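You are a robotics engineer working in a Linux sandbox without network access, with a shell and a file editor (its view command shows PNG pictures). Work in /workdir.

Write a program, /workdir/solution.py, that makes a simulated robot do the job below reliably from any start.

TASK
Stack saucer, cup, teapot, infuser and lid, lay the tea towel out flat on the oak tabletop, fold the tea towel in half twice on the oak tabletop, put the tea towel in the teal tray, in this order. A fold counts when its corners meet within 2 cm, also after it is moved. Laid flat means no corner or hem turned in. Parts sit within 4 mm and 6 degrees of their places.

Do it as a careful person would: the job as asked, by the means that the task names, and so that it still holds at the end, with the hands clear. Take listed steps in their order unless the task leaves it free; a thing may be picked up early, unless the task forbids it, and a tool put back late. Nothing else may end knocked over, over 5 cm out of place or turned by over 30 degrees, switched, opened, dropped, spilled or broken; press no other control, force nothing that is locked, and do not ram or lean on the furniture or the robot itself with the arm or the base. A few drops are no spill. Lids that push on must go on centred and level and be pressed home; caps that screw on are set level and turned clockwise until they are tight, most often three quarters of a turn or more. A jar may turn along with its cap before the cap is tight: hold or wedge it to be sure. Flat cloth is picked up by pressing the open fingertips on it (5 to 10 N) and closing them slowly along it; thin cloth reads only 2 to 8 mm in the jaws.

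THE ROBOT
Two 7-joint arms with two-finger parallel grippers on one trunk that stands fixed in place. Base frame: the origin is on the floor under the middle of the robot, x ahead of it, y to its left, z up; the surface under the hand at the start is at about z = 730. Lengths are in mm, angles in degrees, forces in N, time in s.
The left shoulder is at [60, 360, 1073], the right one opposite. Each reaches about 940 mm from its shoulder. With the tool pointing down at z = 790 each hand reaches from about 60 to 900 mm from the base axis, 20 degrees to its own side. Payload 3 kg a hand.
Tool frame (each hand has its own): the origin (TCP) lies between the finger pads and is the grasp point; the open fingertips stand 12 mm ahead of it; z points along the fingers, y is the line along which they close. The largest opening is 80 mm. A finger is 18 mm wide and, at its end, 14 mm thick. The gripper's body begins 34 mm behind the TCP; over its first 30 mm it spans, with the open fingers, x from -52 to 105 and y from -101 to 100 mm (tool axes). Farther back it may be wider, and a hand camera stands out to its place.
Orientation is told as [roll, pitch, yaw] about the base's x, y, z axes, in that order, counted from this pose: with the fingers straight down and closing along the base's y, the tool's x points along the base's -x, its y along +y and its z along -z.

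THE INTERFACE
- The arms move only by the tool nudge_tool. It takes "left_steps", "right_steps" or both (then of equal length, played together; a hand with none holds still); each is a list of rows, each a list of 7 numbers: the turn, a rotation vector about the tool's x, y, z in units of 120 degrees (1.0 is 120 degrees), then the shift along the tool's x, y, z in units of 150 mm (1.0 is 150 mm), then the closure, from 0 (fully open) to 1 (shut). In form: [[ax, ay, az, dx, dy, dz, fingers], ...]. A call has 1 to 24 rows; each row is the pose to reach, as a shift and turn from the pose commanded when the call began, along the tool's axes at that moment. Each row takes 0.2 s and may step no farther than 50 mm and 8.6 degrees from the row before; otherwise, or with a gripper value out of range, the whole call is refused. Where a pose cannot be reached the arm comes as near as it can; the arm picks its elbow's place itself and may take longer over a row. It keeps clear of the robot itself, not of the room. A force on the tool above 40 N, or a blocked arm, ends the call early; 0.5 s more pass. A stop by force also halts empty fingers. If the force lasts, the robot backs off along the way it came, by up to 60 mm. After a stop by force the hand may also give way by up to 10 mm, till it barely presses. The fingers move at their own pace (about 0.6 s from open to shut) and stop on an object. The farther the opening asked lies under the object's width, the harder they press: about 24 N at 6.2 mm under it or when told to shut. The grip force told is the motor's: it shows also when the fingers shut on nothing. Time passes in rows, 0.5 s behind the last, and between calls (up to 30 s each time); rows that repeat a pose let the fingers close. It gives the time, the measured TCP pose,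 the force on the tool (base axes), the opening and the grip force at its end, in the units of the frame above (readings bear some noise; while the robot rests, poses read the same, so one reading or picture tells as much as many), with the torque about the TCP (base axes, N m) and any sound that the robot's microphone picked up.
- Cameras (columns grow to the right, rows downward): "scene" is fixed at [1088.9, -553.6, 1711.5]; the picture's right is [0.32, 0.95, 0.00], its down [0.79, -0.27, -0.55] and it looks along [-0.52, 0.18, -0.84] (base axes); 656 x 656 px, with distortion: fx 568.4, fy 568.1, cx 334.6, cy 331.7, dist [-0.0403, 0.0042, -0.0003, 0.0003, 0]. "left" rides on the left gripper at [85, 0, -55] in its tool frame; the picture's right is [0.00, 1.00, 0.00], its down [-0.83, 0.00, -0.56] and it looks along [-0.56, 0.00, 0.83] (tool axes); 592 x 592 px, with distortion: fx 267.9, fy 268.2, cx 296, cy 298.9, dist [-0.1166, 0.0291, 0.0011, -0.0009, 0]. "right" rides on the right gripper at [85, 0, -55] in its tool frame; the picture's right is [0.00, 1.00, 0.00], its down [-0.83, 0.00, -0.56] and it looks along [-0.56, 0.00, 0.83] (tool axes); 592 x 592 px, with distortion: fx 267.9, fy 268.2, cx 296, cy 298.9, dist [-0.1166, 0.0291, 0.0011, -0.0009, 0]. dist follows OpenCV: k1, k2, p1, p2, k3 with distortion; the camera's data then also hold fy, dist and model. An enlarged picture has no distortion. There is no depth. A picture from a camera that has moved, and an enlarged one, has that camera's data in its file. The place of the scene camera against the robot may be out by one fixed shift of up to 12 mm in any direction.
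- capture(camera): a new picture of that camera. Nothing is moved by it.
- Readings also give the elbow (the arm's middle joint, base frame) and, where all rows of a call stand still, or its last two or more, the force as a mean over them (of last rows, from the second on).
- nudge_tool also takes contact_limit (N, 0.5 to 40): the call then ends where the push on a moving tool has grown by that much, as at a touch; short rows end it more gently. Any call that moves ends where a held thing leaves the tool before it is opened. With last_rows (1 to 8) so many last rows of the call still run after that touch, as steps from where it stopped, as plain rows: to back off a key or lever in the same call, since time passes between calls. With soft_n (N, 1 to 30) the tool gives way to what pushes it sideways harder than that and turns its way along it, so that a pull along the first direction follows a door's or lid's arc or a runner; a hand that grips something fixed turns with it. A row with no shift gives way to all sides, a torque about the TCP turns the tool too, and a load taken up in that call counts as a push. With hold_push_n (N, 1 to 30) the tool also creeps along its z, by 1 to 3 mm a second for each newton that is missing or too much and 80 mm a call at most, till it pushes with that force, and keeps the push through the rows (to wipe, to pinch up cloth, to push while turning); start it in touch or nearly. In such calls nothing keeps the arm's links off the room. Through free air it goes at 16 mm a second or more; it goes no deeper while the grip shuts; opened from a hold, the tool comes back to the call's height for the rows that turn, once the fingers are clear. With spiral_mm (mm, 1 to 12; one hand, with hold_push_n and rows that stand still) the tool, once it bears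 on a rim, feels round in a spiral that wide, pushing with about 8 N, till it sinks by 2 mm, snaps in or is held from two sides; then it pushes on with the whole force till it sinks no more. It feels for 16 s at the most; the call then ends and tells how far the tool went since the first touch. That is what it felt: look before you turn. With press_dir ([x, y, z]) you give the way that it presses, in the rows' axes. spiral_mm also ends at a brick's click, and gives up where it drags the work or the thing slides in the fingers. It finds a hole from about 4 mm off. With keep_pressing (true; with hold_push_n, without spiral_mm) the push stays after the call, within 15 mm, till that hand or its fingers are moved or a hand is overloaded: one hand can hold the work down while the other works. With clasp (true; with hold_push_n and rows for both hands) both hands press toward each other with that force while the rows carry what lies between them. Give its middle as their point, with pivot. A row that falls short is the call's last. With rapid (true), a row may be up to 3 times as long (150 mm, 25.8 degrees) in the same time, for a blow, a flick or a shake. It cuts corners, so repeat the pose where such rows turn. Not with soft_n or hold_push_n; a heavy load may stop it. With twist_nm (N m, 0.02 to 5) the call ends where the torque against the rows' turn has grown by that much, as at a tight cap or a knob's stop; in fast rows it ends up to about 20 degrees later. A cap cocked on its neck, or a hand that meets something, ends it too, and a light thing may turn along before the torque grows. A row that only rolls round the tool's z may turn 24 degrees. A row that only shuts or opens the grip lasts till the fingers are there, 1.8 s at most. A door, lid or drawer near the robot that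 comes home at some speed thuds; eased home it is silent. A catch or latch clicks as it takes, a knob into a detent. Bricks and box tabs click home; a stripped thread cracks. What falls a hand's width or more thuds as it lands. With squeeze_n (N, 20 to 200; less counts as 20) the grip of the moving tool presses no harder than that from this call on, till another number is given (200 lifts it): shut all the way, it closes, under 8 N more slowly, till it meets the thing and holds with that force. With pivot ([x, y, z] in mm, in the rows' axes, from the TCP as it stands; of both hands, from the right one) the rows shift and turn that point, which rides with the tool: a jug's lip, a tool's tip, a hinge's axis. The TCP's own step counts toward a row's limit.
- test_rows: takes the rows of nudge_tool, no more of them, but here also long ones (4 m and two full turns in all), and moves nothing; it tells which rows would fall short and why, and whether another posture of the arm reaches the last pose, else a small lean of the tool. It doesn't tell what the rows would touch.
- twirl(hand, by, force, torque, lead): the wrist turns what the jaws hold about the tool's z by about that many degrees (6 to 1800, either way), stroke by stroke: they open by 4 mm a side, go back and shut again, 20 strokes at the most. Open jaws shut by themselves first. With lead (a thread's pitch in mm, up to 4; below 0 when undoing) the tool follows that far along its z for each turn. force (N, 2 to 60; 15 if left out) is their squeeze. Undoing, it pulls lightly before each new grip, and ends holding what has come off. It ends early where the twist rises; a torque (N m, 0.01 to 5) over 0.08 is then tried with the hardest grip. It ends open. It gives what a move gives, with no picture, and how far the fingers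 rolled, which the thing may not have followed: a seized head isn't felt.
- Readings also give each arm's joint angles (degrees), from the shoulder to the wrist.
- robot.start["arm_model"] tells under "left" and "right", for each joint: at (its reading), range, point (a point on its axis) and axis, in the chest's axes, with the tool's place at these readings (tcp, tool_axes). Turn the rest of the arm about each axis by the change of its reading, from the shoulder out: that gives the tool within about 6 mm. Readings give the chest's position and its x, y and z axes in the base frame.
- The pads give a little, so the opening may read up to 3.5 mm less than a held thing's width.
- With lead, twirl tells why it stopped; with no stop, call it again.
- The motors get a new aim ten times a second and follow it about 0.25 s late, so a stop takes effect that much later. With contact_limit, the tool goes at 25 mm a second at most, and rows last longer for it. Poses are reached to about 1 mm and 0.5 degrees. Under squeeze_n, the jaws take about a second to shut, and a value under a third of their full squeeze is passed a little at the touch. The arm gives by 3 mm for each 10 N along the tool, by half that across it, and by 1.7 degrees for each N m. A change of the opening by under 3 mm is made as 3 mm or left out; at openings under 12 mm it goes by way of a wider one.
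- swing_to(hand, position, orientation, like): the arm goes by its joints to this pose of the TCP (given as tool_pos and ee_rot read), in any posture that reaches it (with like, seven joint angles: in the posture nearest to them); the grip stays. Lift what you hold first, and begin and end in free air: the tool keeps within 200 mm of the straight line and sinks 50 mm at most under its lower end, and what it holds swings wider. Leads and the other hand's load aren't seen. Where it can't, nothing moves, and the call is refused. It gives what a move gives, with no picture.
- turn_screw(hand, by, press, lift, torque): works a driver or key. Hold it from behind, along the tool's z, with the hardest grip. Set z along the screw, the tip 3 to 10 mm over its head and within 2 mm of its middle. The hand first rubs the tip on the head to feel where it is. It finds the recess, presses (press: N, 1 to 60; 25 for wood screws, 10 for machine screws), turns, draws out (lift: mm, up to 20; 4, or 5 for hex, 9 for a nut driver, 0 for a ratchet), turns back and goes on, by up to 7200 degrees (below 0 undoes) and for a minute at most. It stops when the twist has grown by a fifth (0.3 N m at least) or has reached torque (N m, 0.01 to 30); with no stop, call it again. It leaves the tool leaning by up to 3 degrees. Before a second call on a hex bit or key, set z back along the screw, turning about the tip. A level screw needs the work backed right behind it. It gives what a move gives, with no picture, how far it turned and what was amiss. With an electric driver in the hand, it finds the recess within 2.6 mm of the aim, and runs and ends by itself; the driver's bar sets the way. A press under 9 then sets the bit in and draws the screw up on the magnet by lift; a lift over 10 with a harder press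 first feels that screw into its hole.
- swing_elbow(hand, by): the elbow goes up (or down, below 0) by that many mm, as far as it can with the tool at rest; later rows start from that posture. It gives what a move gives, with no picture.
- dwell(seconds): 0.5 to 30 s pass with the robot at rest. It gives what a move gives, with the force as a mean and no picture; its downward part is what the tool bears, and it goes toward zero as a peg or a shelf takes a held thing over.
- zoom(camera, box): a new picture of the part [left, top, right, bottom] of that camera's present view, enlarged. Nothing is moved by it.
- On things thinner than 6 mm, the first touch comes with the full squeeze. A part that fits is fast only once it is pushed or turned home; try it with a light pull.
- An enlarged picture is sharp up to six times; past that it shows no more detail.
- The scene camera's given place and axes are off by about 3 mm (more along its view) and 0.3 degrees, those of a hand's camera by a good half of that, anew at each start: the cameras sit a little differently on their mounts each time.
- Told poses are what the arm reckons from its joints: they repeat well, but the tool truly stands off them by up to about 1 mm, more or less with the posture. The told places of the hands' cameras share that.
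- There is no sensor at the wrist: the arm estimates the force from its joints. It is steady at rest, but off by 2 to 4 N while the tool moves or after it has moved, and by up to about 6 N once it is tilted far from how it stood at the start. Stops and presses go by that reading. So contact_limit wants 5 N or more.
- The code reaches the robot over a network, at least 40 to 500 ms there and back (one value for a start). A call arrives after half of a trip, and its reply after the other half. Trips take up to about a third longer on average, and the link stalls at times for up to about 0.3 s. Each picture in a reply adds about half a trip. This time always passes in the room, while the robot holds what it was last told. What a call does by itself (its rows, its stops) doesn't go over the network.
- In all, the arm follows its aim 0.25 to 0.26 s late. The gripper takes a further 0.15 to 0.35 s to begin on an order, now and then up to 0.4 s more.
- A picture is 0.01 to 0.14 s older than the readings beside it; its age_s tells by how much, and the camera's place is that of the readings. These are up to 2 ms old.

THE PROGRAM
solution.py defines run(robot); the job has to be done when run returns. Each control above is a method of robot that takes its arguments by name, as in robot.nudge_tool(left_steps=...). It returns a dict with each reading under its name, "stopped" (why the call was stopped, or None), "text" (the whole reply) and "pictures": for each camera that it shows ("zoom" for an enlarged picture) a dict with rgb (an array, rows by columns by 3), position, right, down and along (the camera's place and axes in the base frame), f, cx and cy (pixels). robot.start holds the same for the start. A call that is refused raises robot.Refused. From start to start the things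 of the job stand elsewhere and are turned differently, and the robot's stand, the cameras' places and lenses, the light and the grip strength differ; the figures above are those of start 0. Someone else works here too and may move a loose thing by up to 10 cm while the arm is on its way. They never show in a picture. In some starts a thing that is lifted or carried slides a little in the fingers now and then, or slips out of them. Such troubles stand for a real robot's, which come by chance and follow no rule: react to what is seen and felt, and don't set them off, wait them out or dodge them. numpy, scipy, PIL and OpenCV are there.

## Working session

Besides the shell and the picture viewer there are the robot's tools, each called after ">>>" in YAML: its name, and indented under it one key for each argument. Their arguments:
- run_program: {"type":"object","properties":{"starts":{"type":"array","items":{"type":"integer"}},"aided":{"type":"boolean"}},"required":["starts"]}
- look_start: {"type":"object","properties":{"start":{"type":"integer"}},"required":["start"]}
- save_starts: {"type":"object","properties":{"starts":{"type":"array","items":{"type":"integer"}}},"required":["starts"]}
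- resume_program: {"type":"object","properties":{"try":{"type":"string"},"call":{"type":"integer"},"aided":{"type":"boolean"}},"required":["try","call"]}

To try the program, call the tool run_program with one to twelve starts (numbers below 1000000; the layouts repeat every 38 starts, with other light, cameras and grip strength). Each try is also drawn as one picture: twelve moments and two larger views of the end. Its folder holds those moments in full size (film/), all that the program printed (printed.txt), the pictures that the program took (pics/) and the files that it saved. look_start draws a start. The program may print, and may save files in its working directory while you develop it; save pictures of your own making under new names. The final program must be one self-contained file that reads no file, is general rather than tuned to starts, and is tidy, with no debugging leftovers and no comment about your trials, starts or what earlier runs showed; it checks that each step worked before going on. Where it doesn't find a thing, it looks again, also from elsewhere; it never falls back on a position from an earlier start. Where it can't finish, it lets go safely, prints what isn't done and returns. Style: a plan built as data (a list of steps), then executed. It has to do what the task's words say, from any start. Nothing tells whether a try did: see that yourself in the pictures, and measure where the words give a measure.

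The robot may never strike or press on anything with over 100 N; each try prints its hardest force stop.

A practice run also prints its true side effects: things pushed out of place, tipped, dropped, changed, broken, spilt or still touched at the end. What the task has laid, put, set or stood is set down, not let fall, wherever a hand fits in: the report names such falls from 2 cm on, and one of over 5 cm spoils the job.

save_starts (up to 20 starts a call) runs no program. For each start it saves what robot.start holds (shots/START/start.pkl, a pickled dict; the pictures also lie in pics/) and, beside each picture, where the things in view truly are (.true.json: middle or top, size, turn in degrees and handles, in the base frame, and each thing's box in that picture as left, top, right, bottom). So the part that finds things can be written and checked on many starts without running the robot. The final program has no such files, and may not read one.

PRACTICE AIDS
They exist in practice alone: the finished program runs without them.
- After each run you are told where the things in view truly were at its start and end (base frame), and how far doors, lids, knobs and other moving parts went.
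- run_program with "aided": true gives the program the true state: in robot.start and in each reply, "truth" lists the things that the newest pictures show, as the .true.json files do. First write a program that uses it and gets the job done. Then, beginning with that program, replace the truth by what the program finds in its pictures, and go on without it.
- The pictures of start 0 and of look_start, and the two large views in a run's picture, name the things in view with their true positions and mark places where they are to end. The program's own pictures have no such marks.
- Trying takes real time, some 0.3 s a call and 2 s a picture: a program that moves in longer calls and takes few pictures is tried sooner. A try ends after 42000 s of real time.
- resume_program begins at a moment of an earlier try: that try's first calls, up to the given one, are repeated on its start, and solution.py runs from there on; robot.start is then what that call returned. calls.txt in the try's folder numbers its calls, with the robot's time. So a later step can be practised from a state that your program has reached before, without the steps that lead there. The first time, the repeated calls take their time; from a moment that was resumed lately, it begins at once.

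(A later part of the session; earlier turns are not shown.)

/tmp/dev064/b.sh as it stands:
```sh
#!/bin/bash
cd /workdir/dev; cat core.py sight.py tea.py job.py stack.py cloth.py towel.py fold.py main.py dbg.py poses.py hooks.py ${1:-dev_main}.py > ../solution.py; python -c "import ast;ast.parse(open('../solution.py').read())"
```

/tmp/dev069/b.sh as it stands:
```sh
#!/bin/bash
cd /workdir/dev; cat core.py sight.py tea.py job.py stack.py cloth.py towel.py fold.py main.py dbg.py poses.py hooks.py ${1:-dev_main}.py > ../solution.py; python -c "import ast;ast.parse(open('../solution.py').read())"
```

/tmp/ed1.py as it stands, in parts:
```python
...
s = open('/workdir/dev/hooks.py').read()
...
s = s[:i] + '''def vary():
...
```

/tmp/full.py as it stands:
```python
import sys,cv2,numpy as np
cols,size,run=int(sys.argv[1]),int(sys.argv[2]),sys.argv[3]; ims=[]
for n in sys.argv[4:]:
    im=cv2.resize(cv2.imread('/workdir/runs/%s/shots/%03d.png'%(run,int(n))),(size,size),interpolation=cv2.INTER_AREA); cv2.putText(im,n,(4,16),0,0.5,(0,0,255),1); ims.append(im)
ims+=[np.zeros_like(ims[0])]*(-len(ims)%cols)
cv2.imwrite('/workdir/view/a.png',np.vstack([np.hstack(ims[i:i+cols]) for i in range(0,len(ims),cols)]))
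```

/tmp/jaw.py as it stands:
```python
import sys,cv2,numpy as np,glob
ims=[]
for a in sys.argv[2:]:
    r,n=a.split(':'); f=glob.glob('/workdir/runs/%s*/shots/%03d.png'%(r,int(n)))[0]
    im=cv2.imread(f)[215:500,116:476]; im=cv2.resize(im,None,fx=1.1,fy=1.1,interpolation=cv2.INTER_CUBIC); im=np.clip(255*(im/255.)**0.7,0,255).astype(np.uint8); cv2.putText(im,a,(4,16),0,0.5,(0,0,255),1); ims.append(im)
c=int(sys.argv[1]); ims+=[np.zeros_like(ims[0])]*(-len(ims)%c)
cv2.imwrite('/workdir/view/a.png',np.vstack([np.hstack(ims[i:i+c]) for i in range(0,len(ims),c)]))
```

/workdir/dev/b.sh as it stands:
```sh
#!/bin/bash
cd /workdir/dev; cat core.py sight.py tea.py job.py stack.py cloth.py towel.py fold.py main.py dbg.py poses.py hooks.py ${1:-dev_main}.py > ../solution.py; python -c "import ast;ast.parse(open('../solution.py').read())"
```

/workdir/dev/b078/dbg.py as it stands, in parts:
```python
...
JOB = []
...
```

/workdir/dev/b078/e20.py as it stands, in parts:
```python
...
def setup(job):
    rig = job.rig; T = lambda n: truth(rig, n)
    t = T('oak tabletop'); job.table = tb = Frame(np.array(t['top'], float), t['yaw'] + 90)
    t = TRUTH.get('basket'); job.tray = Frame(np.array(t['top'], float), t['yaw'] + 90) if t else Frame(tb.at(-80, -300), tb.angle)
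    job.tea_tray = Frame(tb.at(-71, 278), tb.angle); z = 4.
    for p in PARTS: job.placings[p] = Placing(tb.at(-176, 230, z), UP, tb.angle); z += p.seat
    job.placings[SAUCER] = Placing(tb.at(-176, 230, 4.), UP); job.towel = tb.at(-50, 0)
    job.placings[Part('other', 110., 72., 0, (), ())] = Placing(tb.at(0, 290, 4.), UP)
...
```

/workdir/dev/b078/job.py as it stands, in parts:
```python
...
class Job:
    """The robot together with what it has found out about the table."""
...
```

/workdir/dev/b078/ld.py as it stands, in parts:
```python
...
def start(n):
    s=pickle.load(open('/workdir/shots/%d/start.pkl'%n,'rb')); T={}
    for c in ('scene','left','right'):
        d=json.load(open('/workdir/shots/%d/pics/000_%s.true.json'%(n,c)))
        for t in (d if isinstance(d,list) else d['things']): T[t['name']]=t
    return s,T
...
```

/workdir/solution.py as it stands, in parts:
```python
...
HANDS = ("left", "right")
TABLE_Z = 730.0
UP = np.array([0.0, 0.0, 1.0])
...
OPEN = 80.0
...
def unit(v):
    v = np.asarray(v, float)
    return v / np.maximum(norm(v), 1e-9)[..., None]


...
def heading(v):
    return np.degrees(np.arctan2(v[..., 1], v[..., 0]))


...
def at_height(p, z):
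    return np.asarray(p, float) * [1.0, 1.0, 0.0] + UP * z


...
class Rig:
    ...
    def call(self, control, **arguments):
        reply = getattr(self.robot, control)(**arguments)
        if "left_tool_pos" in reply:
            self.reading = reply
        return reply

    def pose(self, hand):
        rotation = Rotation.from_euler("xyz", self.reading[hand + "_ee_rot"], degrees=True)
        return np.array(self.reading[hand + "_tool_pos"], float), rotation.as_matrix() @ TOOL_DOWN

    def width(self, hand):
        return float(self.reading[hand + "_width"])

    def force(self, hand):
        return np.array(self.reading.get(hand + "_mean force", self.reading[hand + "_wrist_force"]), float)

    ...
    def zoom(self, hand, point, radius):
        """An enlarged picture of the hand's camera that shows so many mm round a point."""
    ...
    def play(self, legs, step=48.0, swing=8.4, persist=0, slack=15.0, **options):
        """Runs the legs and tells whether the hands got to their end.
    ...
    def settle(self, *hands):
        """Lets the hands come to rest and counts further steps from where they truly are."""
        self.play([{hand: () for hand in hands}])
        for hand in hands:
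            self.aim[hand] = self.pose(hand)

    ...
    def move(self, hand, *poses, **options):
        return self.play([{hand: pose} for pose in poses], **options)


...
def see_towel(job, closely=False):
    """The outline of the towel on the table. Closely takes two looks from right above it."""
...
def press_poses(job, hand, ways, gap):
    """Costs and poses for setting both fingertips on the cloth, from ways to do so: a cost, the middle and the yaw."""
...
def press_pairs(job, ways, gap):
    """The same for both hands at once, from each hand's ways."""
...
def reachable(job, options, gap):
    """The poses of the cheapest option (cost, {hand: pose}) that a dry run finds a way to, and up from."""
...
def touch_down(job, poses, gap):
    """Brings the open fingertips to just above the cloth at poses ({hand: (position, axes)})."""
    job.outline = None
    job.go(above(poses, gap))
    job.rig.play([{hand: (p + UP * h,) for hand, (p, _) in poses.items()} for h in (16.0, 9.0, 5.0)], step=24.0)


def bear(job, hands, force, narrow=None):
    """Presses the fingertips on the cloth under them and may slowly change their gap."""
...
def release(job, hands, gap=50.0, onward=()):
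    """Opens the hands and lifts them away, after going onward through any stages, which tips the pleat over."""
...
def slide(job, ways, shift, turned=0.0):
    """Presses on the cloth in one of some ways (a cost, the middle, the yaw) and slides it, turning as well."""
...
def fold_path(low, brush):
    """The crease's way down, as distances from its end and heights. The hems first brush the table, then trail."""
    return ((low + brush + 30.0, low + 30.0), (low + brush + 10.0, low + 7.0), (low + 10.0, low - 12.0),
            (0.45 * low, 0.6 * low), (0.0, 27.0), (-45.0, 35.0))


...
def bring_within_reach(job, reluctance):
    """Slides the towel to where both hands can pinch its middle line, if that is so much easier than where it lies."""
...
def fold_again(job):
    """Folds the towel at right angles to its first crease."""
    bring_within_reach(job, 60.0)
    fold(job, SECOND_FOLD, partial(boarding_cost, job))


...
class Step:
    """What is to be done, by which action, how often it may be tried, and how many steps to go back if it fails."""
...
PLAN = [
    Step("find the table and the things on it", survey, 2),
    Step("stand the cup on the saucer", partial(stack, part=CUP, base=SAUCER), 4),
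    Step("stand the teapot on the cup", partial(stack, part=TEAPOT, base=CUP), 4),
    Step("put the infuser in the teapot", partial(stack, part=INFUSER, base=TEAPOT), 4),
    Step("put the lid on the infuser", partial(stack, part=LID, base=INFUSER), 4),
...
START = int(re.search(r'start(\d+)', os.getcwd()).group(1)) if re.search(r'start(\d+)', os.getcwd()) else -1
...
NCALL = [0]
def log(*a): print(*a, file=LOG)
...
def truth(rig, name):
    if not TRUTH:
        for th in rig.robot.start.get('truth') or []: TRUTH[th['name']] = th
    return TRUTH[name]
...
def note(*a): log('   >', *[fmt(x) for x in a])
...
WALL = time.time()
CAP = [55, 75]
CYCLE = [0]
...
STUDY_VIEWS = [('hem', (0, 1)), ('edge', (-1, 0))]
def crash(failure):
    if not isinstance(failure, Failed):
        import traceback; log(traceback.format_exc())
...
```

```bash
cd /workdir; python /tmp/jaw.py 4 084:14 084:20 084:28 084:30; sed -n 330,620p dev/towel.py
```

```text
def make_room(job, keeper, corner, edge):
    """Moves the keeper so that the other hand can pinch the corner an edge away, drawing that along if need be.

    Gives the corner's new place.
    """
    job.park(other(keeper))
    p, axes = job.rig.aim[keeper]
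    places = Frame(p, 0.0).grid(180.0, 180.0, 20.0, 62.0)
    away = at_height(places - corner, 0.0)
    drawn = np.maximum(norm(away) - edge + 32.0, 0.0)
    corners = corner + unit(away) * drawn[..., None]
    stage = {keeper: (places, yaw_of(axes) + wrap(heading(away) - heading(p - corner)))}
    costs = edge_cost(job, keeper, *stage[keeper], corners, 20.0) + norm(places - p) / 8.0 + drawn / 5.0
    costs += lacking(norm(away), edge - 55.0) + lacking(norm(places - p), 70.0, 5.0)
    index = choose(job, "make room at the towel's corner", costs, lambda index: legs_through(job, [candidate(index, costs.shape, stage)]))
    convey(job, [candidate(index, costs.shape, stage)], step=25.0)
    return corners[index]


def free_corners(job, held, places):
    """The corners that lie free near places, given by the lengths of their edges to a held one: (cost, edge, tip)."""
    tips, found = Outline([job.look(np.mean(list(places.values()), 0), 370.0)], job.table).tips(), []
    note('tips', [job.table.local(x) for x in places.values()], [(job.table.local(tip.point)[:2].astype(int), int(tip.angle), int(min(tip.free, 999))) for tip in tips], 'towel')
    for (edge, place), tip in product(places.items(), tips):
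        off = norm(tip.point - place)
        if edge - 130.0 < norm(tip.point - held) < edge + 5.0 and off < 110.0 and abs(tip.angle - 95.0) < 28.0 and tip.free > 57.0:
            found.append((off / 5.0 + abs(tip.angle - 95.0) + lacking(tip.free, 85.0, 2.5) + (edge - TOWEL[1]) / 2.5, edge, tip))
    return sorted(found, key=lambda option: option[0])


def take_next_corner(job, keeper, places):
    """Lets the other hand go and pinches with it a corner next to the keeper's. Gives the length of that edge."""
    hand, grip, cramped = other(keeper), NIP, False
    for _ in range(4):
        lean_away(job, keeper, places[min(places)])
        release(job, [hand] if job.rig.gap[hand] < OPEN else [])
        held = at_height(job.rig.aim[keeper][0], TABLE_Z)
        corners, options = free_corners(job, held, places), []
        if not corners:
            raise Failed("the towel's next corner did not show")
        for doubt, edge, tip in corners:
            ways = across_line(tip.pinches, tip.point - held) * bool(clear_of_trays(job, tip.point) > 0.0)
            for cost, poses in press_poses(job, hand, ways, grip.gap):
                cost += lifting_cost(job, stage_of({keeper: job.rig.aim[keeper], **poses})) / 2
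                options += [(cost + doubt, poses)] * bool(cramped or cost < 110.0)
        try:
            poses = reachable(job, options, grip.gap)
        except Failed:
            _, edge, tip = corners[0]
            places, cramped = {edge: make_room(job, keeper, tip.point, edge)}, True
            continue
        _, edge, tip = min(corners, key=lambda corner: norm(corner[2].point - poses[hand][0]))
        if pinch(job, poses, grip):
            return edge
        places, grip = {edge: tip.point}, WIDE_NIP
    raise Failed("the towel's next corner was not gripped")


def lane(job):
    """The line between the trays, as a place along the table's v, that the towel is best laid along and folded on."""
    vs = np.arange(-120.0, 120.0, 4.0)
    lines = job.table.at(np.linspace(-270.0, 120.0, 14), vs[:, None])
    room = clear_of_trays(job, lines).min(1)
    costs = lacking(room, TOWEL[1] / 2 + 45.0, 20.0) + lacking(room, TOWEL[1] / 2 + 10.0, 1.0)
    costs += creasing_cost(job, job.table.at(FLAT_AT, vs), np.full_like(vs, job.table.angle + 90.0), TOWEL[1]) / 4.0
    return vs[np.argmin(costs)]


def spread(job, keeper=None):
    """Draws the towel by the two held corners onto the table, and lets them drop just past its near edge.

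    If it does not come out in its full width, a corner that was taken in the air may be twisted: it is turned.
    """
    middle = lane(job)
    lays = lays_over(job, np.arange(-342.0, -279.0, 12.0), middle + np.arange(-48.0, 25.0, 12.0), -90.0, 1.0)
    u, v, _ = job.table.local(lays.at(0.0, 0.0)).T
    costs = np.abs(u + 318.0) / 2.0 + np.abs(v - middle) / 2.0
    costs += lacking(clear_of_trays(job, job.table.at(-100.0, v)), TOWEL[1] / 2 + 10.0, 3.0)
    for twist in (0.0, -150.0, 300.0) if keeper else (0.0,):
        lay = best_lay(job, "spread the towel", lays, costs, 235.0, SPREAD, {keeper: twist * job.winding})
        span = hang_taut(job, lay, SPREAD, SHORT_SPAN + 10.0)
        if span > SHORT_SPAN:
            raise Failed("the hands did not have a short edge of the towel")
        note('edge', 'held', keeper, twist * job.winding, [int(wrap(g)) for g in lay.grips])
        convey(job, lay.stages(span - 6.0, SPREAD), step=30.0)
        job.towel = lay.at(0.0, 200.0)
        width = scene_width(job, Frame(lay.at(0.0, 275.0), job.table.angle))
        note('share', width, 'towel')
        if width > TOWEL[1] - 35.0:
            break
        convey(job, lay.stages(span - 6.0, SPREAD[2::-1]))
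        if width < 60.0:
            break
    if width <= TOWEL[1] - 35.0:
        raise Failed("the towel did not open on the table")
    job.winding = 0.0
    apart = lay.stages(span + 60.0, ((-8.0, 48.0),))
    clear = all(job.clearance(*pose, 50.0, job.posts()) > 15.0 for pose in poses_of(apart[0]).values())
    release(job, HANDS, 50.0, apart * clear)


def slide(job, ways, shift, turned=0.0):
    """Presses on the cloth in one of some ways (a cost, the middle, the yaw) and slides it, turning as well."""
    posts, options = job.posts(), []
    for hand in HANDS:
        for cost, poses in press_poses(job, hand, ways, OPEN):
            p, axes = poses[hand]
            final = turn(UP, turned) @ axes
            if abs(wrist_roll(hand, p + shift, yaw_of(final)) - wrist_roll(hand, p, yaw_of(axes)) - turned) < 120.0:
                options.append((cost + pressing_cost(job, hand, p + shift, final, OPEN, posts), poses))
    poses = reachable(job, options, OPEN)
    (hand, (_, axes)), = poses.items()
    press(job, poses, OPEN, 6.5)
    job.rig.move(hand, (job.rig.aim[hand][0] + shift, turn(UP, turned) @ axes), (), step=13.0, swing=7.0,
                 hold_push_n=6.5, press_dir=[float(x) for x in -axes[2]])
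    release(job, [hand], OPEN)


def draw_onto_table(job):
    """Draws the towel by its far end until the near end has come up over the table's edge."""
    outline = see_towel(job)
    note('laid', outline, 'towel')
    u, v, _ = job.table.local(outline.rim).T
    if u.max() < -170.0:
        raise Failed("too little of the towel lay on the table")
    middles = [np.mean([v[band].min(), v[band].max()]) if band.any() else 0.0
               for band in (np.abs(u - u.max() + 60.0) < 30.0, np.abs(u + 240.0) < 20.0)]
    end = np.median(u[(u > u.max() - 90.0) & (np.abs(v - middles[0]) < 60.0) | (u == u.max())])
    skew = np.clip(np.degrees(np.arctan2(middles[0] - middles[1], max(end + 180.0, 150.0))), -10.0, 10.0)
    point = job.table.at(end - 20.0, middles[0])
    goal = job.table.at(FLAT_AT + TOWEL[0] / 2 - 20.0, np.clip(lane(job), middles[0] - 25.0, middles[0] + 25.0))
    note('draw', skew, job.table.local(point), job.table.local(goal))
    slide(job, [(0.0, point, job.table.angle + skew)], goal - point, -skew)
    job.towel = goal - job.table.u * 180.0


def set_down_cloth(job):
    """Opens the hands, after laying whatever cloth they hold on the free part of the table."""
    holders = sorted((hand for hand in HANDS if job.holds(hand)), key=lambda hand: spare_reach(hand, job.table.at(-100.0, 0.0, 50.0)))
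    release(job, [hand for hand in HANDS if hand not in holders[-1:] and job.rig.gap[hand] < OPEN], OPEN)
    for hand in holders[-1:]:
        with suppress(Stuck):
            job.park(other(hand))
        ends = job.table.grid(200.0, 120.0, 20.0)[:, :, None]
        yaws = yaw_of(job.rig.aim[hand][1]) + np.array([0.0, -60.0, 60.0])
        stages = [{hand: (ends + job.table.u * u + UP * h, yaws)} for u, h in ((160.0, 470.0), (150.0, 330.0), (0.0, 35.0))]
        costs = sum(stage_cost(job, stage) for stage in stages) + norm(ends - job.table.at(-150.0, -20.0)) / 5.0
        costs += lacking(clear_of_china(job, ends), 130.0) + lacking(-job.table.outside(TABLE_HALF, ends), 80.0)
        lift = raised(job, [hand], 300.0)

        def legs_of(index):
            return legs_through(job, [lift] + [candidate(index, costs.shape, stage) for stage in stages])

        with suppress(Failed):
            job.rig.play(legs_of(choose(job, "set the towel down", costs, legs_of)), step=35.0, persist=4)
        job.towel = at_height(job.rig.aim[hand][0], TABLE_Z) + job.table.u * 80.0
        release(job, [hand], OPEN)


def short_edges(outline):
    """Pairs of square corners, with costs, that lie a short edge apart on a towel that is mostly open."""
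    pairs = []
    for a, b in combinations(outline.tips(), 2):
        flaws = abs(norm(a.point - b.point) - TOWEL[1]), abs(a.angle - 90.0), abs(b.angle - 90.0)
        depth = abs(np.cross(unit(a.point - b.point), outline.middle - a.point)[2])
        if outline.area > 0.65 * TOWEL.prod() and flaws[0] < 40.0 and max(flaws[1:]) < 22.0 and depth > 145.0:
            pairs.append((sum(flaws) / 2.0, a, b))
    return pairs


def leave_diagonal(job, keeper, lays, costs):
    """From both hands on a diagonal, gets to a short edge, by way of a long one if the other corner lies covered.

    Gives the hand that still has a corner which was taken in the air, if any.
    """
    lay = lay_trailing(job, BY_DIAGONAL, keeper, lays, costs)
    job.winding = winding(keeper, lay.side)
    places = {edge: next_corner(lay, BY_DIAGONAL, hand) for edge, hand in zip(TOWEL, (other(keeper), keeper))}
    if take_next_corner(job, keeper, places) == TOWEL[1]:
        return keeper
    second, lays, costs = plan_trailing(job, BY_LONG_EDGE, {other(keeper)})
    lay = lay_trailing(job, BY_LONG_EDGE, second, lays, costs)
    take_next_corner(job, second, {TOWEL[1]: next_corner(lay, BY_LONG_EDGE, second)})
    return keeper if second == keeper else None


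def take_short_edge(job):
    """From the towel in one hand or both, gets to both holding the ends of a short edge. Gives what leave_diagonal gives."""
    holder = max((hand for hand in HANDS if job.holds(hand)), key=lambda hand: hand in job.cornered)
    for count in range(4):
        taker = other(holder)
        if job.holds(taker):
            hand_over(job, holder)
        else:
            release(job, [taker] if job.rig.gap[taker] < OPEN else [], OPEN)
            job.park(taker)
        if job.rig.twisted(taker):
            job.park(taker)
        length, holder = take_lowest_corner(job, holder, (-70.0, 0.0, 70.0)[job.rounds % 3]), taker
        if length > 410.0 - 10.0 * count:
            keeper, lays, costs = plan_trailing(job, BY_DIAGONAL, job.cornered)
            if keeper in job.cornered or count:
                return leave_diagonal(job, keeper, lays, costs)
    raise Failed("the towel did not hang open")


def far_edge(job, outline):
    """The same for the far end of a towel that is nearly flat. Spread by that end, it is turned over."""
    frame, size = outline.box(job.table.angle)
    tips = []
    for side in (-1.0, 1.0):
        point = outline.rim[np.argmin(norm(outline.rim - frame.at(size[0] / 2, side * size[1] / 2)))]
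        middle = point - frame.u * 30.0 - frame.v * side * 14.0
        tips.append(Tip(point, 90.0, [(abs(skew) / 3.0, middle, frame.angle + 90.0 + skew) for skew in np.arange(-40.0, 41.0, 20.0)]))
    nearly_flat = outline.area > 0.8 * TOWEL.prod() and size[0] > size[1] and norm(tips[0].point - tips[1].point) > 215.0
    return [(0.0, *tips)] * bool(nearly_flat)


def take_far_edge(job):
    """Pinches the far corners of a towel that is nearly flat, after sliding it nearer if they are out of reach."""
    pairs, (frame, _) = far_edge(job, job.outline), job.outline.box(job.table.angle)
    u, v, _ = job.table.local(frame.centre)
    if not pairs or u < FLAT_AT - 40.0:
        return take_two(job, pairs)
    if take_two(job, pairs, 90.0):
        return True
    job.towel = job.table.at(FLAT_AT - 65.0, np.clip(0.0, v - 25.0, v + 25.0))
    slide(job, [(x / 5.0, frame.at(x - 100.0, 0.0), frame.angle) for x in (0.0, 50.0, 100.0)], job.towel - frame.centre)
    job.outline = see_towel(job)
    return take_two(job, far_edge(job, job.outline))


def open_out(job):
    """One round of getting a short edge into the hands and spreading the towel by it."""
    job.rounds, keeper = job.rounds + 1, None
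    if len(job.free_hands()) < 2:
        keeper = take_short_edge(job)
    elif not (job.respread < 2 and take_far_edge(job) or job.respread == 0 and take_two(job, short_edges(job.outline))):
        job.respread = 0
        take_anywhere(job, job.outline)
        keeper = take_short_edge(job)
    spread(job, keeper)
    draw_onto_table(job)


def stroke_out(job, corner, inward, depth):
    """Strokes a corner that is turned up so far outward with shut fingers, and presses it down."""
    start, stroke = corner + inward * (2.0 * depth + 35.0), -inward * (depth + 35.0)
    posts, ways = job.posts(), [(0.0, start, heading(inward) + yaw) for yaw in (0.0, 90.0)]
    poses = reachable(job, [(cost + pressing_cost(job, hand, poses[hand][0] + stroke, poses[hand][1], 0.0, posts), poses)
                            for hand in HANDS for cost, poses in press_poses(job, hand, ways, 0.0)], 0.0)
    (hand, (p, _)), = poses.items()
    touch_down(job, poses, 0.0)
    job.rig.move(hand, (p + UP * 3.5,), (p + UP * 3.5 + stroke,), step=10.0)
    bear(job, poses, 9.0)
    release(job, [hand], 0.0)


def lies_flat(job, strokes=2):
    """Looks from right above and tells whether the towel lies flat on the tabletop, after stroking out small flaws at corners."""
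    job.outline = see_towel(job, closely=True)
    frame, size = job.outline.box(job.table.angle)
    (corners, deepest), blunt = job.outline.dents(frame, size), job.outline.bluntness(frame, size)
    note('flat', job.table.local(frame.centre), frame.angle - job.table.angle, size, corners, deepest, blunt, 'towel')
    on_top = job.table.outside(TABLE_HALF, job.outline.rim).max() < 6.0 and clear_of_trays(job, job.outline.rim).min() > -6.0
    if not on_top or np.any(size < TOWEL - 6.0) or corners.max() > 40.0:
        return False
    flaws = np.flatnonzero((blunt > 12.0) | (corners > 18.0))
    if not (strokes and len(flaws)):
        return not len(flaws) and deepest < 13.0
    for i in flaws:
        signs = np.array(list(product((-1.0, 1.0), repeat=2))[i])
        with suppress(Stuck):
            stroke_out(job, frame.at(*signs * size / 2), unit(frame.centre - frame.at(*signs)), corners[i] + 3.0); miss(job, 'stroked')
    return lies_flat(job, strokes - 1)


def lay_flat(job):
    """Opens the towel out once, from however it lies or hangs, and checks it."""
    stuck = sum(isinstance(failure, Stuck) for failure in job.failures[-2:]) == 2
    if stuck or len(job.failures) > 3 or job.crease is not None:
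        job.crease = None
        set_down_cloth(job)
    if len(job.free_hands()) == 2:
        job.failures.clear()
        release(job, [hand for hand in HANDS if job.rig.gap[hand] < OPEN], OPEN)
        job.outline = job.outline or see_towel(job)
    open_out(job)
    if not lies_flat(job):
        raise Failed("a corner or hem of the towel is turned in")
```

View /workdir/view/a.png

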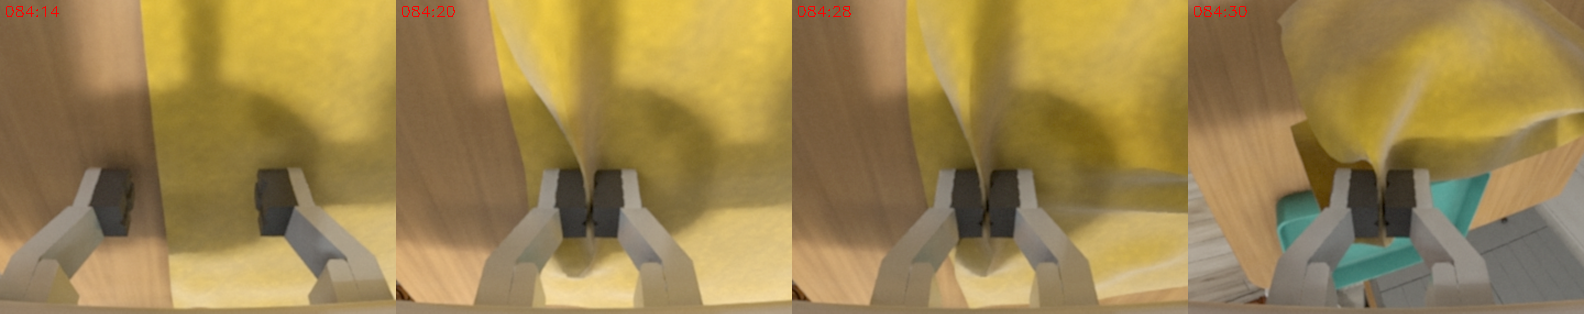

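```bash
cd /workdir; cat dev/job.py | sed -n 1,223p
```

```text
# ---------------------------------------------------------------- the workplace

RANKS = np.array([0, 1, 2, 3, 5, 7, 10, 15, 22, 32, 50, 80, 120, 200])


class Failed(Exception):
    """A step did not come out as it should."""


class Stuck(Failed):
    """The arms find no way to go on from where they are."""


class Lost(Failed):
    """A thing is nowhere on the table, so trying again is of no use."""


class Job:
    """The robot together with what it has found out about the table."""

    def __init__(self, robot):
        self.rig = Rig(robot)
        self.table = self.tray = self.tea_tray = None
        self.placings, self.homes, self.under = {}, {}, {}
        self.towel = self.outline = self.crease = None
        self.cornered, self.rounds, self.respread, self.winding = set(), 0, 0, 0.0
        self.failures = []

    def holds(self, hand):
        return self.rig.gap[hand] < 13.0 and self.rig.width(hand) > 0.6

    def free_hands(self):
        return [hand for hand in HANDS if not self.holds(hand)]

    def posts(self, skip=()):
        """What stands on the table, as upright cylinders: x, y, radius, top."""
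        posts = [(0.0, 0.0, 0.0, 0.0)]
        for part, placing in self.placings.items():
            if part not in skip:
                posts.append((*placing.foot[:2], part.radius, placing.foot[2] + part.height))
                posts += [(*(placing.foot + bearing(placing.handle) * r)[:2], 8.0, placing.foot[2] + h + 6.0)
                          for r, h in part.limbs]
        for frame, half, height in ((self.tray, TRAY_HALF, TRAY_RIM), (self.tea_tray, TEA_TRAY_HALF, TEA_TRAY_RIM)):
            if frame:
                rim = frame.grid(*half, half[0] / 8)
                posts += [(*p[:2], 6.0, TABLE_Z + height) for p in (*rim[0], *rim[-1], *rim[:, 0], *rim[:, -1])]
        return np.array(posts)

    def clearance(self, p, axes, gap, posts):
        """How far the hand stays from the posts, from the table and from whatever lies beyond its far edge."""
        points = hand_points(p, axes, gap)
        beside = norm(points[:, None, :2] - posts[:, :2]) - posts[:, 2]
        room = min(np.maximum(beside, points[:, None, 2] - posts[:, 3]).min(),
                   points[-len(HAND_BODY):, 2].min() - TABLE_Z)
        return min(room, TABLE_HALF[0] - self.table.local(points)[:, 0].max()) if self.table else room

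    def pose_cost(self, hand, p, axes, gap, posts):
        """The arm's strain in a pose plus a cost for coming near anything, the other arm included if it is busy."""
        cost = strain(hand, p, axes)
        if cost < IMPOSSIBLE:
            room = self.clearance(p, axes, gap, posts)
            cost += 10.0 * lacking(room, 25.0) + (room < 4.0) * IMPOSSIBLE
            arm = posed_balls(other(hand), *self.rig.aim[other(hand)])
            balls = posed_balls(hand, p, axes)
            cost += crowding(balls, arm if self.holds(other(hand)) else arm[-1:]) + column_cost(balls)
        return cost

    def turn_cost(self, hand, p, axes):
        """A small cost for the turn of the wrist that the way to a pose takes."""
        here, now = self.rig.aim[hand]
        return abs(wrist_roll(hand, p, yaw_of(axes)) - wrist_roll(hand, here, yaw_of(now))) / 30.0

    def way(self, hand, p, axes, gap):
        """The poses of the lowest way to a pose that passes over everything."""
        here, now = self.rig.aim[hand]
        posts = self.posts()
        for floor in np.arange(TABLE_Z + 60.0, TABLE_Z + 330.0, 40.0):
            start, goal = ((at_height(q, max(q[2], floor)), r) for q, r in ((here, now), (p, axes)))
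            poses = self.rig.route(hand, start, goal, gap, 8)
            if all(self.clearance(q, r, OPEN, posts) > 25.0 for q, r, _ in poses):
                break
        return [start, *self.rig.route(hand, start, goal, gap), (p, axes)]

    def legs_to(self, goals):
        """The legs that take empty hands to poses, given as {hand: (position, axes, gap)}."""
        ways = {hand: self.way(hand, *goal) for hand, goal in goals.items()}
        return [dict(zip(ways, poses), rows=0) for poses in zip(*ways.values())] + [{hand: () for hand in goals}]

    def go(self, goals):
        if not self.rig.play(self.legs_to(goals), persist=2):
            raise Stuck("the way of the " + " and the ".join(goals) + " hand was barred")

    def go_to_best(self, options):
        """Takes a hand to the cheapest option (cost, hand, position, axes) that a dry run finds a way to."""
        options = sorted((option for option in options if option[0] < IMPOSSIBLE), key=lambda option: option[0])
        for rank in RANKS[RANKS < len(options)]:
            _, hand, p, axes = options[rank]
            self.park(other(hand))
            if self.rig.can(self.legs_to({hand: (p, axes, OPEN)})):
                self.go({hand: (p, axes, OPEN)})
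                return hand
        raise Failed("no hand gets to where it could look from")

    def park(self, *hands):
        """Takes those of these hands that are free out of the way, and brings an elbow back that has drifted."""
        goals = {}
        for hand in self.free_hands():
            self.rig.unflip(hand)
        for hand in hands:
            angle = 50.0 if hand == "left" else -50.0
            p = at_height(SHOULDER[hand] + bearing(angle) * 350.0, 1090.0)
            if not self.holds(hand) and norm(self.rig.aim[hand][0] - p) > 20.0:
                goals[hand] = (p, tool_axes(angle), OPEN)
        for _ in range(3):
            if not goals or self.rig.can(self.legs_to(goals)):
                break
            self.rig.raise_elbows(*HANDS)
            for hand in self.free_hands():
                self.back_away(hand)
        if goals:
            self.rig.play(self.legs_to(goals), persist=3)
        for hand, (p, axes, _) in goals.items():
            if norm(self.rig.aim[hand][0] - p) > 200.0:
                raise Stuck("the way of the %s hand was barred" % hand)
            if norm(self.rig.aim[hand][0] - p) > 5.0 or self.rig.twisted(hand):
                self.rig.swing(hand, p, axes, EASY_POSTURE)

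    def back_away(self, hand):
        """Moves a hand a little, the way that takes its arm farthest from the other one."""
        rig, posts, options = self.rig, self.posts(), []
        (p, axes), arm = rig.aim[hand], posed_balls(other(hand), *self.rig.aim[other(hand)])
        room = min(self.clearance(p, axes, rig.gap[hand], posts) - 1.0, 20.0)
        for angle, far, up in product(np.arange(0.0, 360.0, 30.0), (70.0, 130.0), (0.0, 60.0, 140.0)):
            q = p + bearing(angle) * far + UP * up
            pose = (q, axes if far < 100.0 else leant_for_reach(hand, q, yaw_of(axes)))
            rows = [row[hand] for row in rig.samples([{hand: pose}], 30.0, 15.0)]
            if all(self.clearance(*row, posts) > room for row in rows):
                options.append((strain(hand, *pose) - np.mean([arm_gap(posed_balls(hand, *row[:2]), arm) for row in rows]), pose))
        options.sort(key=lambda option: option[0])
        for rank in RANKS[RANKS < len(options)]:
            if rig.can([{hand: options[rank][1]}]):
                rig.move(hand, options[rank][1])
                return

    def look(self, target, distance):
        """A picture of a point from above, by the hand that gets there best."""
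        posts, options = self.posts(), []
        for hand, yaw, lean in product(self.free_hands(), np.arange(0.0, 360.0, 20.0), (-17.0, -8.0, 0.0, 10.0, 20.0, 30.0)):
            axes = tool_axes(yaw, lean)
            p = target - axes @ (unit((-0.3, 0.0, 1.0)) * distance + CAMERA_AT)
            cost = self.pose_cost(hand, p, axes, OPEN, posts) + self.turn_cost(hand, p, axes) + (lean + 17.0) / 2
            options.append((cost + norm(p - self.rig.aim[hand][0]) / 60.0, hand, p, axes))
        return self.capture(self.go_to_best(options))

    def hover(self, target, distance, hands=HANDS, last=None):
        """Takes a hand over a point, so that its wrist can turn half round there, to about the yaw last."""
        posts, options = self.posts(), []
        for hand, yaw, lean in product(hands, np.arange(0.0, 360.0, 15.0), (0.0, -12.0, 12.0, -24.0, 24.0)):
            pair = [tool_axes(yaw + half_turn, lean, azimuth(hand, target)) for half_turn in (180.0, 0.0)]
            p = target - pair[0][:, 2] * distance
            cost = sum(self.pose_cost(hand, p, axes, OPEN, posts) for axes in pair) + abs(lean)
            cost += self.turn_cost(hand, p, pair[0]) + (0.0 if last is None else abs(wrap(yaw - last)) / 10.0)
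            options.append((cost + norm(p - self.rig.aim[hand][0]) / 60.0, hand, p, pair[0]))
        return self.go_to_best(options)

    def turn_half_round(self, hand):
        """Two looks half a turn apart cancel how the camera sits on its mount."""
        p, axes = self.rig.aim[hand]
        roll = np.copysign(90.0, wrist_roll(hand, p, yaw_of(axes)))
        self.rig.move(hand, (p, axes @ turn(UP, roll)), (p, axes @ turn(UP, 2 * roll)), (), swing=20.0)

    def capture(self, camera):
        """A picture in white light; a camera's first one of the tabletop tells its colour cast."""
        view = self.rig.capture(camera)
        if self.table and camera not in self.rig.cast:
            cast = colour_cast(view, self.table)
            if cast is not None:
                self.rig.cast[camera] = cast
                view.tones -= cast
        return view


def see_tray(job):
    """Finds the teal tray again, since it may have been moved."""
    views = []
    for place in (job.tray.centre, job.table.at(-60.0, -220.0), job.table.at(60.0, -240.0)):
        views.append(job.look(place, 400.0))
        tray = find_tray(views, job.table, tealness, TRAY_HALF, TRAY_RIM)
        if tray:
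            note('tray seen', tray, job.tray)
            job.tray = tray
            return
    raise Failed("the teal tray was not found")


def survey(job):
    """Finds the table, the trays and the tea things."""
    rig = job.rig
    views = [rig.view(camera, picture) for camera, picture in rig.robot.start["pictures"].items()]
    job.table = job.table or find_table(views)
    if job.table is None:
        job.park(*HANDS)
        views += [rig.capture("scene")] + [job.look(np.array([520.0, y, TABLE_Z]), 420.0) for y in (-250.0, 250.0)]
        job.table = find_table(views)
    if job.table is None:
        raise Failed("the table was not found")
    views = [job.look(job.table.at(-60.0, v), 400.0) for v in (-220.0, 240.0)]
    job.table = find_table(views + [rig.view("scene", rig.robot.start["pictures"]["scene"])]) or job.table
    for u, v in ((40.0, 280.0), (-60.0, 0.0), (-150.0, 300.0), (60.0, -240.0)):
        views.append(job.look(job.table.at(u, v), 370.0))
        job.tray = find_tray(views, job.table, tealness, TRAY_HALF, TRAY_RIM)
        job.tea_tray = find_tray(views, job.table, brownness, TEA_TRAY_HALF, TEA_TRAY_RIM)
        job.placings = search_parts(views, PARTS, job.table)
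        if job.tray and job.tea_tray and len(job.placings) == len(PARTS):
            break
    else:
        raise Failed("a tray or one of the tea things was not found")
    for part in (CUP, TEAPOT):
        job.placings[part].handle = handle_heading(views, part, job.placings[part])
    job.capture("scene")
    job.towel = job.table.at(-60.0, 0.0)
```

```bash
cd /workdir; cat > dev/e50.py <<'E'

RNG = np.random.default_rng(START + 7)
CAP[:] = [42, 52]
MODES = dict(a=(76, 18, 12.5), b=(76, 0, 0), c=(76, 8, 3), d=(50, 0, 0), e=(62, 0, 0), g=(76, 26, 12.5), h=(76, 12, 12.5), i=(76, 18, 20), j=(62, 11, 6))
def geo(job):
    t = truth(job.rig, 'tea towel'); C = np.array(t['own_corners'], float)
    v = unit(at_height(C[1] + C[2] - C[0] - C[3], 0.0)); u = np.cross(v, UP); u *= np.sign(u @ (np.array(t['centre']) - C.mean(0)))
    return C, u, v
def trials(job, count=7):
    rig = job.rig; bring_within_reach(job, 60.0)
    C, u, v = geo(job); order = [0, 1, 3, 2] if C[:2, 2].sum() > C[2:, 2].sum() else [3, 2, 0, 1]
    for n in range(count):
        if time.time() - WALL > 50 * 60: return
        rig.call('capture', camera='scene'); C, u, v = geo(job); mid = at_height(C.mean(0), TABLE_Z)
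        def state(what):
            L = (np.array(truth(rig, 'tea towel')['own_corners'], float)[order] - mid)
            return '%s O%4d%4d I%4d%4d' % (what, *np.round(L @ v))
        U = (C[order] - mid) @ u; V = (C[order] - mid) @ v
        if min(V[1] - V[0], V[3] - V[2]) < 255 or np.ptp(U) > 25: note('TRIAL spoiled', state('pre'), U); return
        mode = list(MODES)[RNG.integers(len(MODES))]; gap, narrow, rise = map(float, MODES[mode])
        inset, push, bias = [10.0, 17.0, 25.0, 40.0][RNG.integers(4)], [5.0, 9.0, 15.0][RNG.integers(3)], RNG.uniform(-5, 5)
        point = mid + u * (max(U[:2].mean(), U[2:].mean()) + inset) + v * bias
        options = [(cost + 40.0 * (poses[hand][1][:, 0] @ u > 0), poses) for hand in HANDS for cost, poses in press_poses(job, hand, [(0.0, point, heading(u))], 76.0)]
        poses = reachable(job, options, 76.0); (hand, (p0, axes)), = poses.items(); s = [state('pre')]
        w = lambda: ' w%.1f/%d' % (rig.width(hand), rig.reading[hand + '_finger_force'])
        touch_down(job, poses, gap); bear(job, [hand], push, max(narrow, 0.01)); s.append(state('gath') + w())
        if narrow:
            rig.settle(hand); p = rig.aim[hand][0] + UP * rise
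            rig.play([{hand: (p + UP * 0.4 * np.clip(rig.force(hand)[2], 0, push),), 'rows': 2}]); rig.settle(hand)
            rig.play([{hand: (p,)}, {hand: (None, None, 0.0), 'rows': 3}, {hand: ()}], persist=2)
        else:
            rig.gap[hand] = 0.0; rig.settle(hand)
        s.append(state('shut') + w())
        rig.play([{hand: (p0 + UP * (rise + 28.0),), 'rows': 4}, {hand: (), 'rows': 2}], persist=2); s.append(state('lift') + w())
        rig.zoom(hand, rig.pose(hand)[0] + axes[:, 2] * 4.0 + axes[:, 0] * 10.0, 34.0)
        log('   > TRIAL', n, mode, 'in %d push %d bias %.1f lean %d du %.0f' % (inset, push, bias, np.degrees(np.arccos(-axes[2, 2] * 0.99999)), U[:2].mean() - U[2:].mean()), '#%d' % NCALL[0], ' | '.join(s))
        rig.play([{hand: (p0 + UP * 8.0,)}], step=15.0, persist=2); rig.play([{hand: (None, None, 18.0)}])
        bear(job, [hand], 6.0, 80.0); release(job, [hand], OPEN)
        flatten(job)
    job.towel = at_height(np.array(truth(rig, 'tea towel')['centre'], float), TABLE_Z)
def flatten(job):
    rig = job.rig; C, u, v = geo(job)
    V = (C - C.mean(0)) @ v; sides = [at_height(C[i].mean(0), TABLE_Z) for i in ([0, 3], [1, 2])]
    ends = [sides[0] + v * (16.0 + np.ptp(V[[0, 3]]) / 2) + u * 45.0, sides[1] - v * (16.0 + np.ptp(V[[1, 2]]) / 2) + u * 45.0]
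    lack = 276.0 - min(V[1] - V[0], V[2] - V[3]) + 4.0
    ways = [[(abs(yaw) / 10.0, e, heading(v) + yaw) for yaw in (0.0, 30.0, -30.0)] for e in ends]
    options = [x for order in (ways, ways[::-1]) for x in press_pairs(job, dict(zip(HANDS, order)), 0.0)]
    try: poses = reachable(job, [x for x in options if x[0] < 400], 0.0)
    except Stuck:
        note('one hand')
        for e, side in zip(ends, (-1, 1)): slide(job, [(0.0, e - v * side * 4.0, heading(v))], v * side * (lack / 2 + 35.0)); ends[1] = at_height(geo(job)[0][[1, 2]].mean(0), TABLE_Z) - v * 18.0 + u * 45.0
        return
    touch_down(job, poses, 0.0); bear(job, poses, 6.0)
    for hand, (p, axes) in poses.items():
        rig.move(hand, (rig.aim[hand][0] + v * np.sign((p - C.mean(0)) @ v) * lack / 2,), (), step=10.0, hold_push_n=6.0, press_dir=[float(x) for x in -axes[2]])
    release(job, HANDS, 20.0)
def last_fold(job):
    global SECOND_FOLD
    job.towel = at_height(np.array(truth(job.rig, 'tea towel')['centre'], float), TABLE_Z); job.crease = heading(geo(job)[1]); job.outline = see_towel(job, closely=True)
    SECOND_FOLD = replace(SECOND_FOLD, pinching=pinch_pressed, insets=(20.0, 19.0), path=fold_path(104.0, 85.0), tilt=40.0)
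    fold_again(job)
def pinch_pressed(job, poses):
    touch_down(job, poses, 76.0); bear(job, poses, 9.0, 0.01); job.rig.gap.update(left=0.0, right=0.0); job.rig.settle(*HANDS)
def safely(action):
    def step(job):
        try: action(job)
        except Exception as failure: note('FAILED', 'trials', failure); crash(failure); release(job, HANDS, OPEN)
    return step
STUDY_VIEWS[:] = [('edge', (-1, 0)), ('diag', (-1, 0.8))]
PLAN[:] = [PLAN[0], PLAN[5], PLAN[6], PLAN[7], Step('trials', safely(trials), 99), Step('fold 2', last_fold, 99, back=3)]
def again(job, index, tries):
    if index == len(PLAN): CYCLE[0] += 1; tries[:] = [0] * len(PLAN); return 2
    return index
E
bash dev/b.sh e50; python - <<'E'
import ast,sys
src=open('/workdir/solution.py').read()
G={'__name__':'x'}; exec(compile(src,'s','exec'),G); print(len(G['PLAN']), G['CAP'])
E
python -m pyflakes solution.py 2>/dev/null | grep -v redefinition | head
```

```text
6 [42, 52]
```

```bash
cd /workdir; cat >> dev/e50.py <<'E'
_whole = run
def run(robot):
    if robot.start['time_s'] < 5: return _whole(robot)
    try:
        job = Job(robot); JOB.append(job); setup(job); rig = job.rig
        rig.gap = dict(left=54.0, right=54.0); robot.start['pictures'].update({h: rig.call('capture', camera=h)['pictures'][h] for h in HANDS})
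        job.crease = heading(geo(job)[1]); job.towel = at_height(np.array(truth(rig, 'tea towel')['centre'], float), TABLE_Z)
        job.outline = see_towel(job)
        trials(job, 2); log(geo(job)[0])
    except Exception:
        import traceback; log(traceback.format_exc())
E
bash dev/b.sh e50
```

```text
(no output)
```

>>> resume_program:
  try: "072_start620"
  call: 296
  aided: true

```text
start 620: the program ran to its end; ended at 613 s after 61 calls; force stops 0; side effects: none; picture: runs/085_start620/film.png
truly, at the start (base frame, mm): blue-rimmed saucer middle [392.0, 152.0, 741.0], turned -45.0 degrees; wide teacup middle [488.0, 248.0, 759.0], turned 135.0 degrees; little teapot middle [496.0, 364.0, 770.0], turned -45.0 degrees; tea infuser middle [355.0, 288.0, 758.0], turned -45.0 degrees; teapot lid middle [293.0, 227.0, 748.0], turned -45.0 degrees; tea towel middle [610.0, 62.0, 748.0], its own corners [[541.0, 33.0, 731.0], [546.0, -38.0, 731.0], [641.0, -14.0, 759.0], [624.0, 179.0, 752.0]], 24% lying open; oak tabletop top [680.0, 114.0, 730.0], turned -45.0 degrees; basket top [817.0, -166.0, 734.0], turned -47.0 degrees; wooden tea tray middle [433.0, 260.0, 737.0], turned -45.0 degrees; teal tray middle [817.0, -166.0, 747.0], turned -47.0 degrees; coffee mill drawer middle [811.0, 589.0, 944.0], slid to -0.0 (shut 0.0, open 70.0); coffee mill middle [792.0, 608.0, 982.0], turned 45.0 degrees
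truly, at the end (base frame, mm): blue-rimmed saucer middle [392.0, 152.0, 741.0], turned -45.0 degrees; wide teacup middle [383.0, 141.0, 764.0], turned -135.0 degrees; little teapot middle [392.0, 150.0, 817.0], turned 47.0 degrees; tea infuser middle [390.0, 151.0, 837.0], turned -46.0 degrees; teapot lid middle [390.0, 151.0, 869.0], turned -93.0 degrees; tea towel middle [605.0, 43.0, 733.0], its own corners [[619.0, -127.0, 732.0], [452.0, 93.0, 733.0], [450.0, 104.0, 731.0], [597.0, -107.0, 731.0]], 50% lying open; oak tabletop top [680.0, 114.0, 730.0], turned -45.0 degrees; basket top [817.0, -166.0, 734.0], turned -47.0 degrees; wooden tea tray middle [433.0, 260.0, 737.0], turned -45.0 degrees; teal tray middle [817.0, -166.0, 747.0], turned -47.0 degrees; cover board middle [974.0, 72.0, 607.0], turned -45.0 degrees
truly, parts that move: coffee mill drawer slides from 0 (shut) to 70 (open) mm: -0 at the start, -0 to -0 on the way, -0 at the end; pepper mill crank turns from 0 (shut) to 360 (open) degrees: 0 at the start, 0 to 0 on the way, 0 at the end; coffee mill crank turns from 0 (shut) to 360 (open) degrees: -0 at the start, -0 to -0 on the way, -0 at the end
```

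```bash
cd /workdir; grep -E "^   > (TRIAL|one|reach|FAILED)|Error|Failed|Stuck|STOP|^ *\[" runs/085_*/log.txt | cut -c1-260; grep -E "^#" runs/085_*/log.txt | tail -1 | grep -o "t=[0-9.]*"
```

```text
   > reach 0 12.79 ((l [-2.0, -23.8] -177.69 0.08) (r [-160.5, -30.3] 2.31 6.00))
   > reach 0 0.12 ((r [-164.6, -28.8] 2.28 0.08))
   > TRIAL 0 i in 10 push 5 bias 0.6 lean 0 du -5 #22 pre O-138 135 I-137 139 | gath O-104 101 I-103 114 w16.8/0 | shut O -99 101 I -97 121 w3.8/6 | lift O -88  93 I -86 122 w3.8/6
   > reach 0 32.80 ((l [-139.4, 90.3] -241.40 0.08) (r [-144.6, -124.4] -271.40 6.00))
   > reach 0 0.83 ((r [-146.6, -21.7] -1.41 0.08))
   > TRIAL 1 e in 40 push 9 bias -4.9 lean 0 du -3 #47 pre O-145 131 I-129 142 | gath O-105 102 I -87 121 w3.2/36 | shut O-105 102 I -87 121 w3.2/37 | lift O -97 105 I -78 125 w3.2/37
   > reach 0 29.62 ((l [-133.9, 109.6] -249.11 0.08) (r [-165.7, -88.7] -279.11 6.00))
[[ 619. -127.  732.]
 [ 452.   93.  733.]
 [ 450.  104.  731.]
 [ 597. -107.  731.]]
t=613.4
```

```bash
cd /workdir; python /tmp/full.py 2 500 085_start620 22 47
```

```text
(no output)
```

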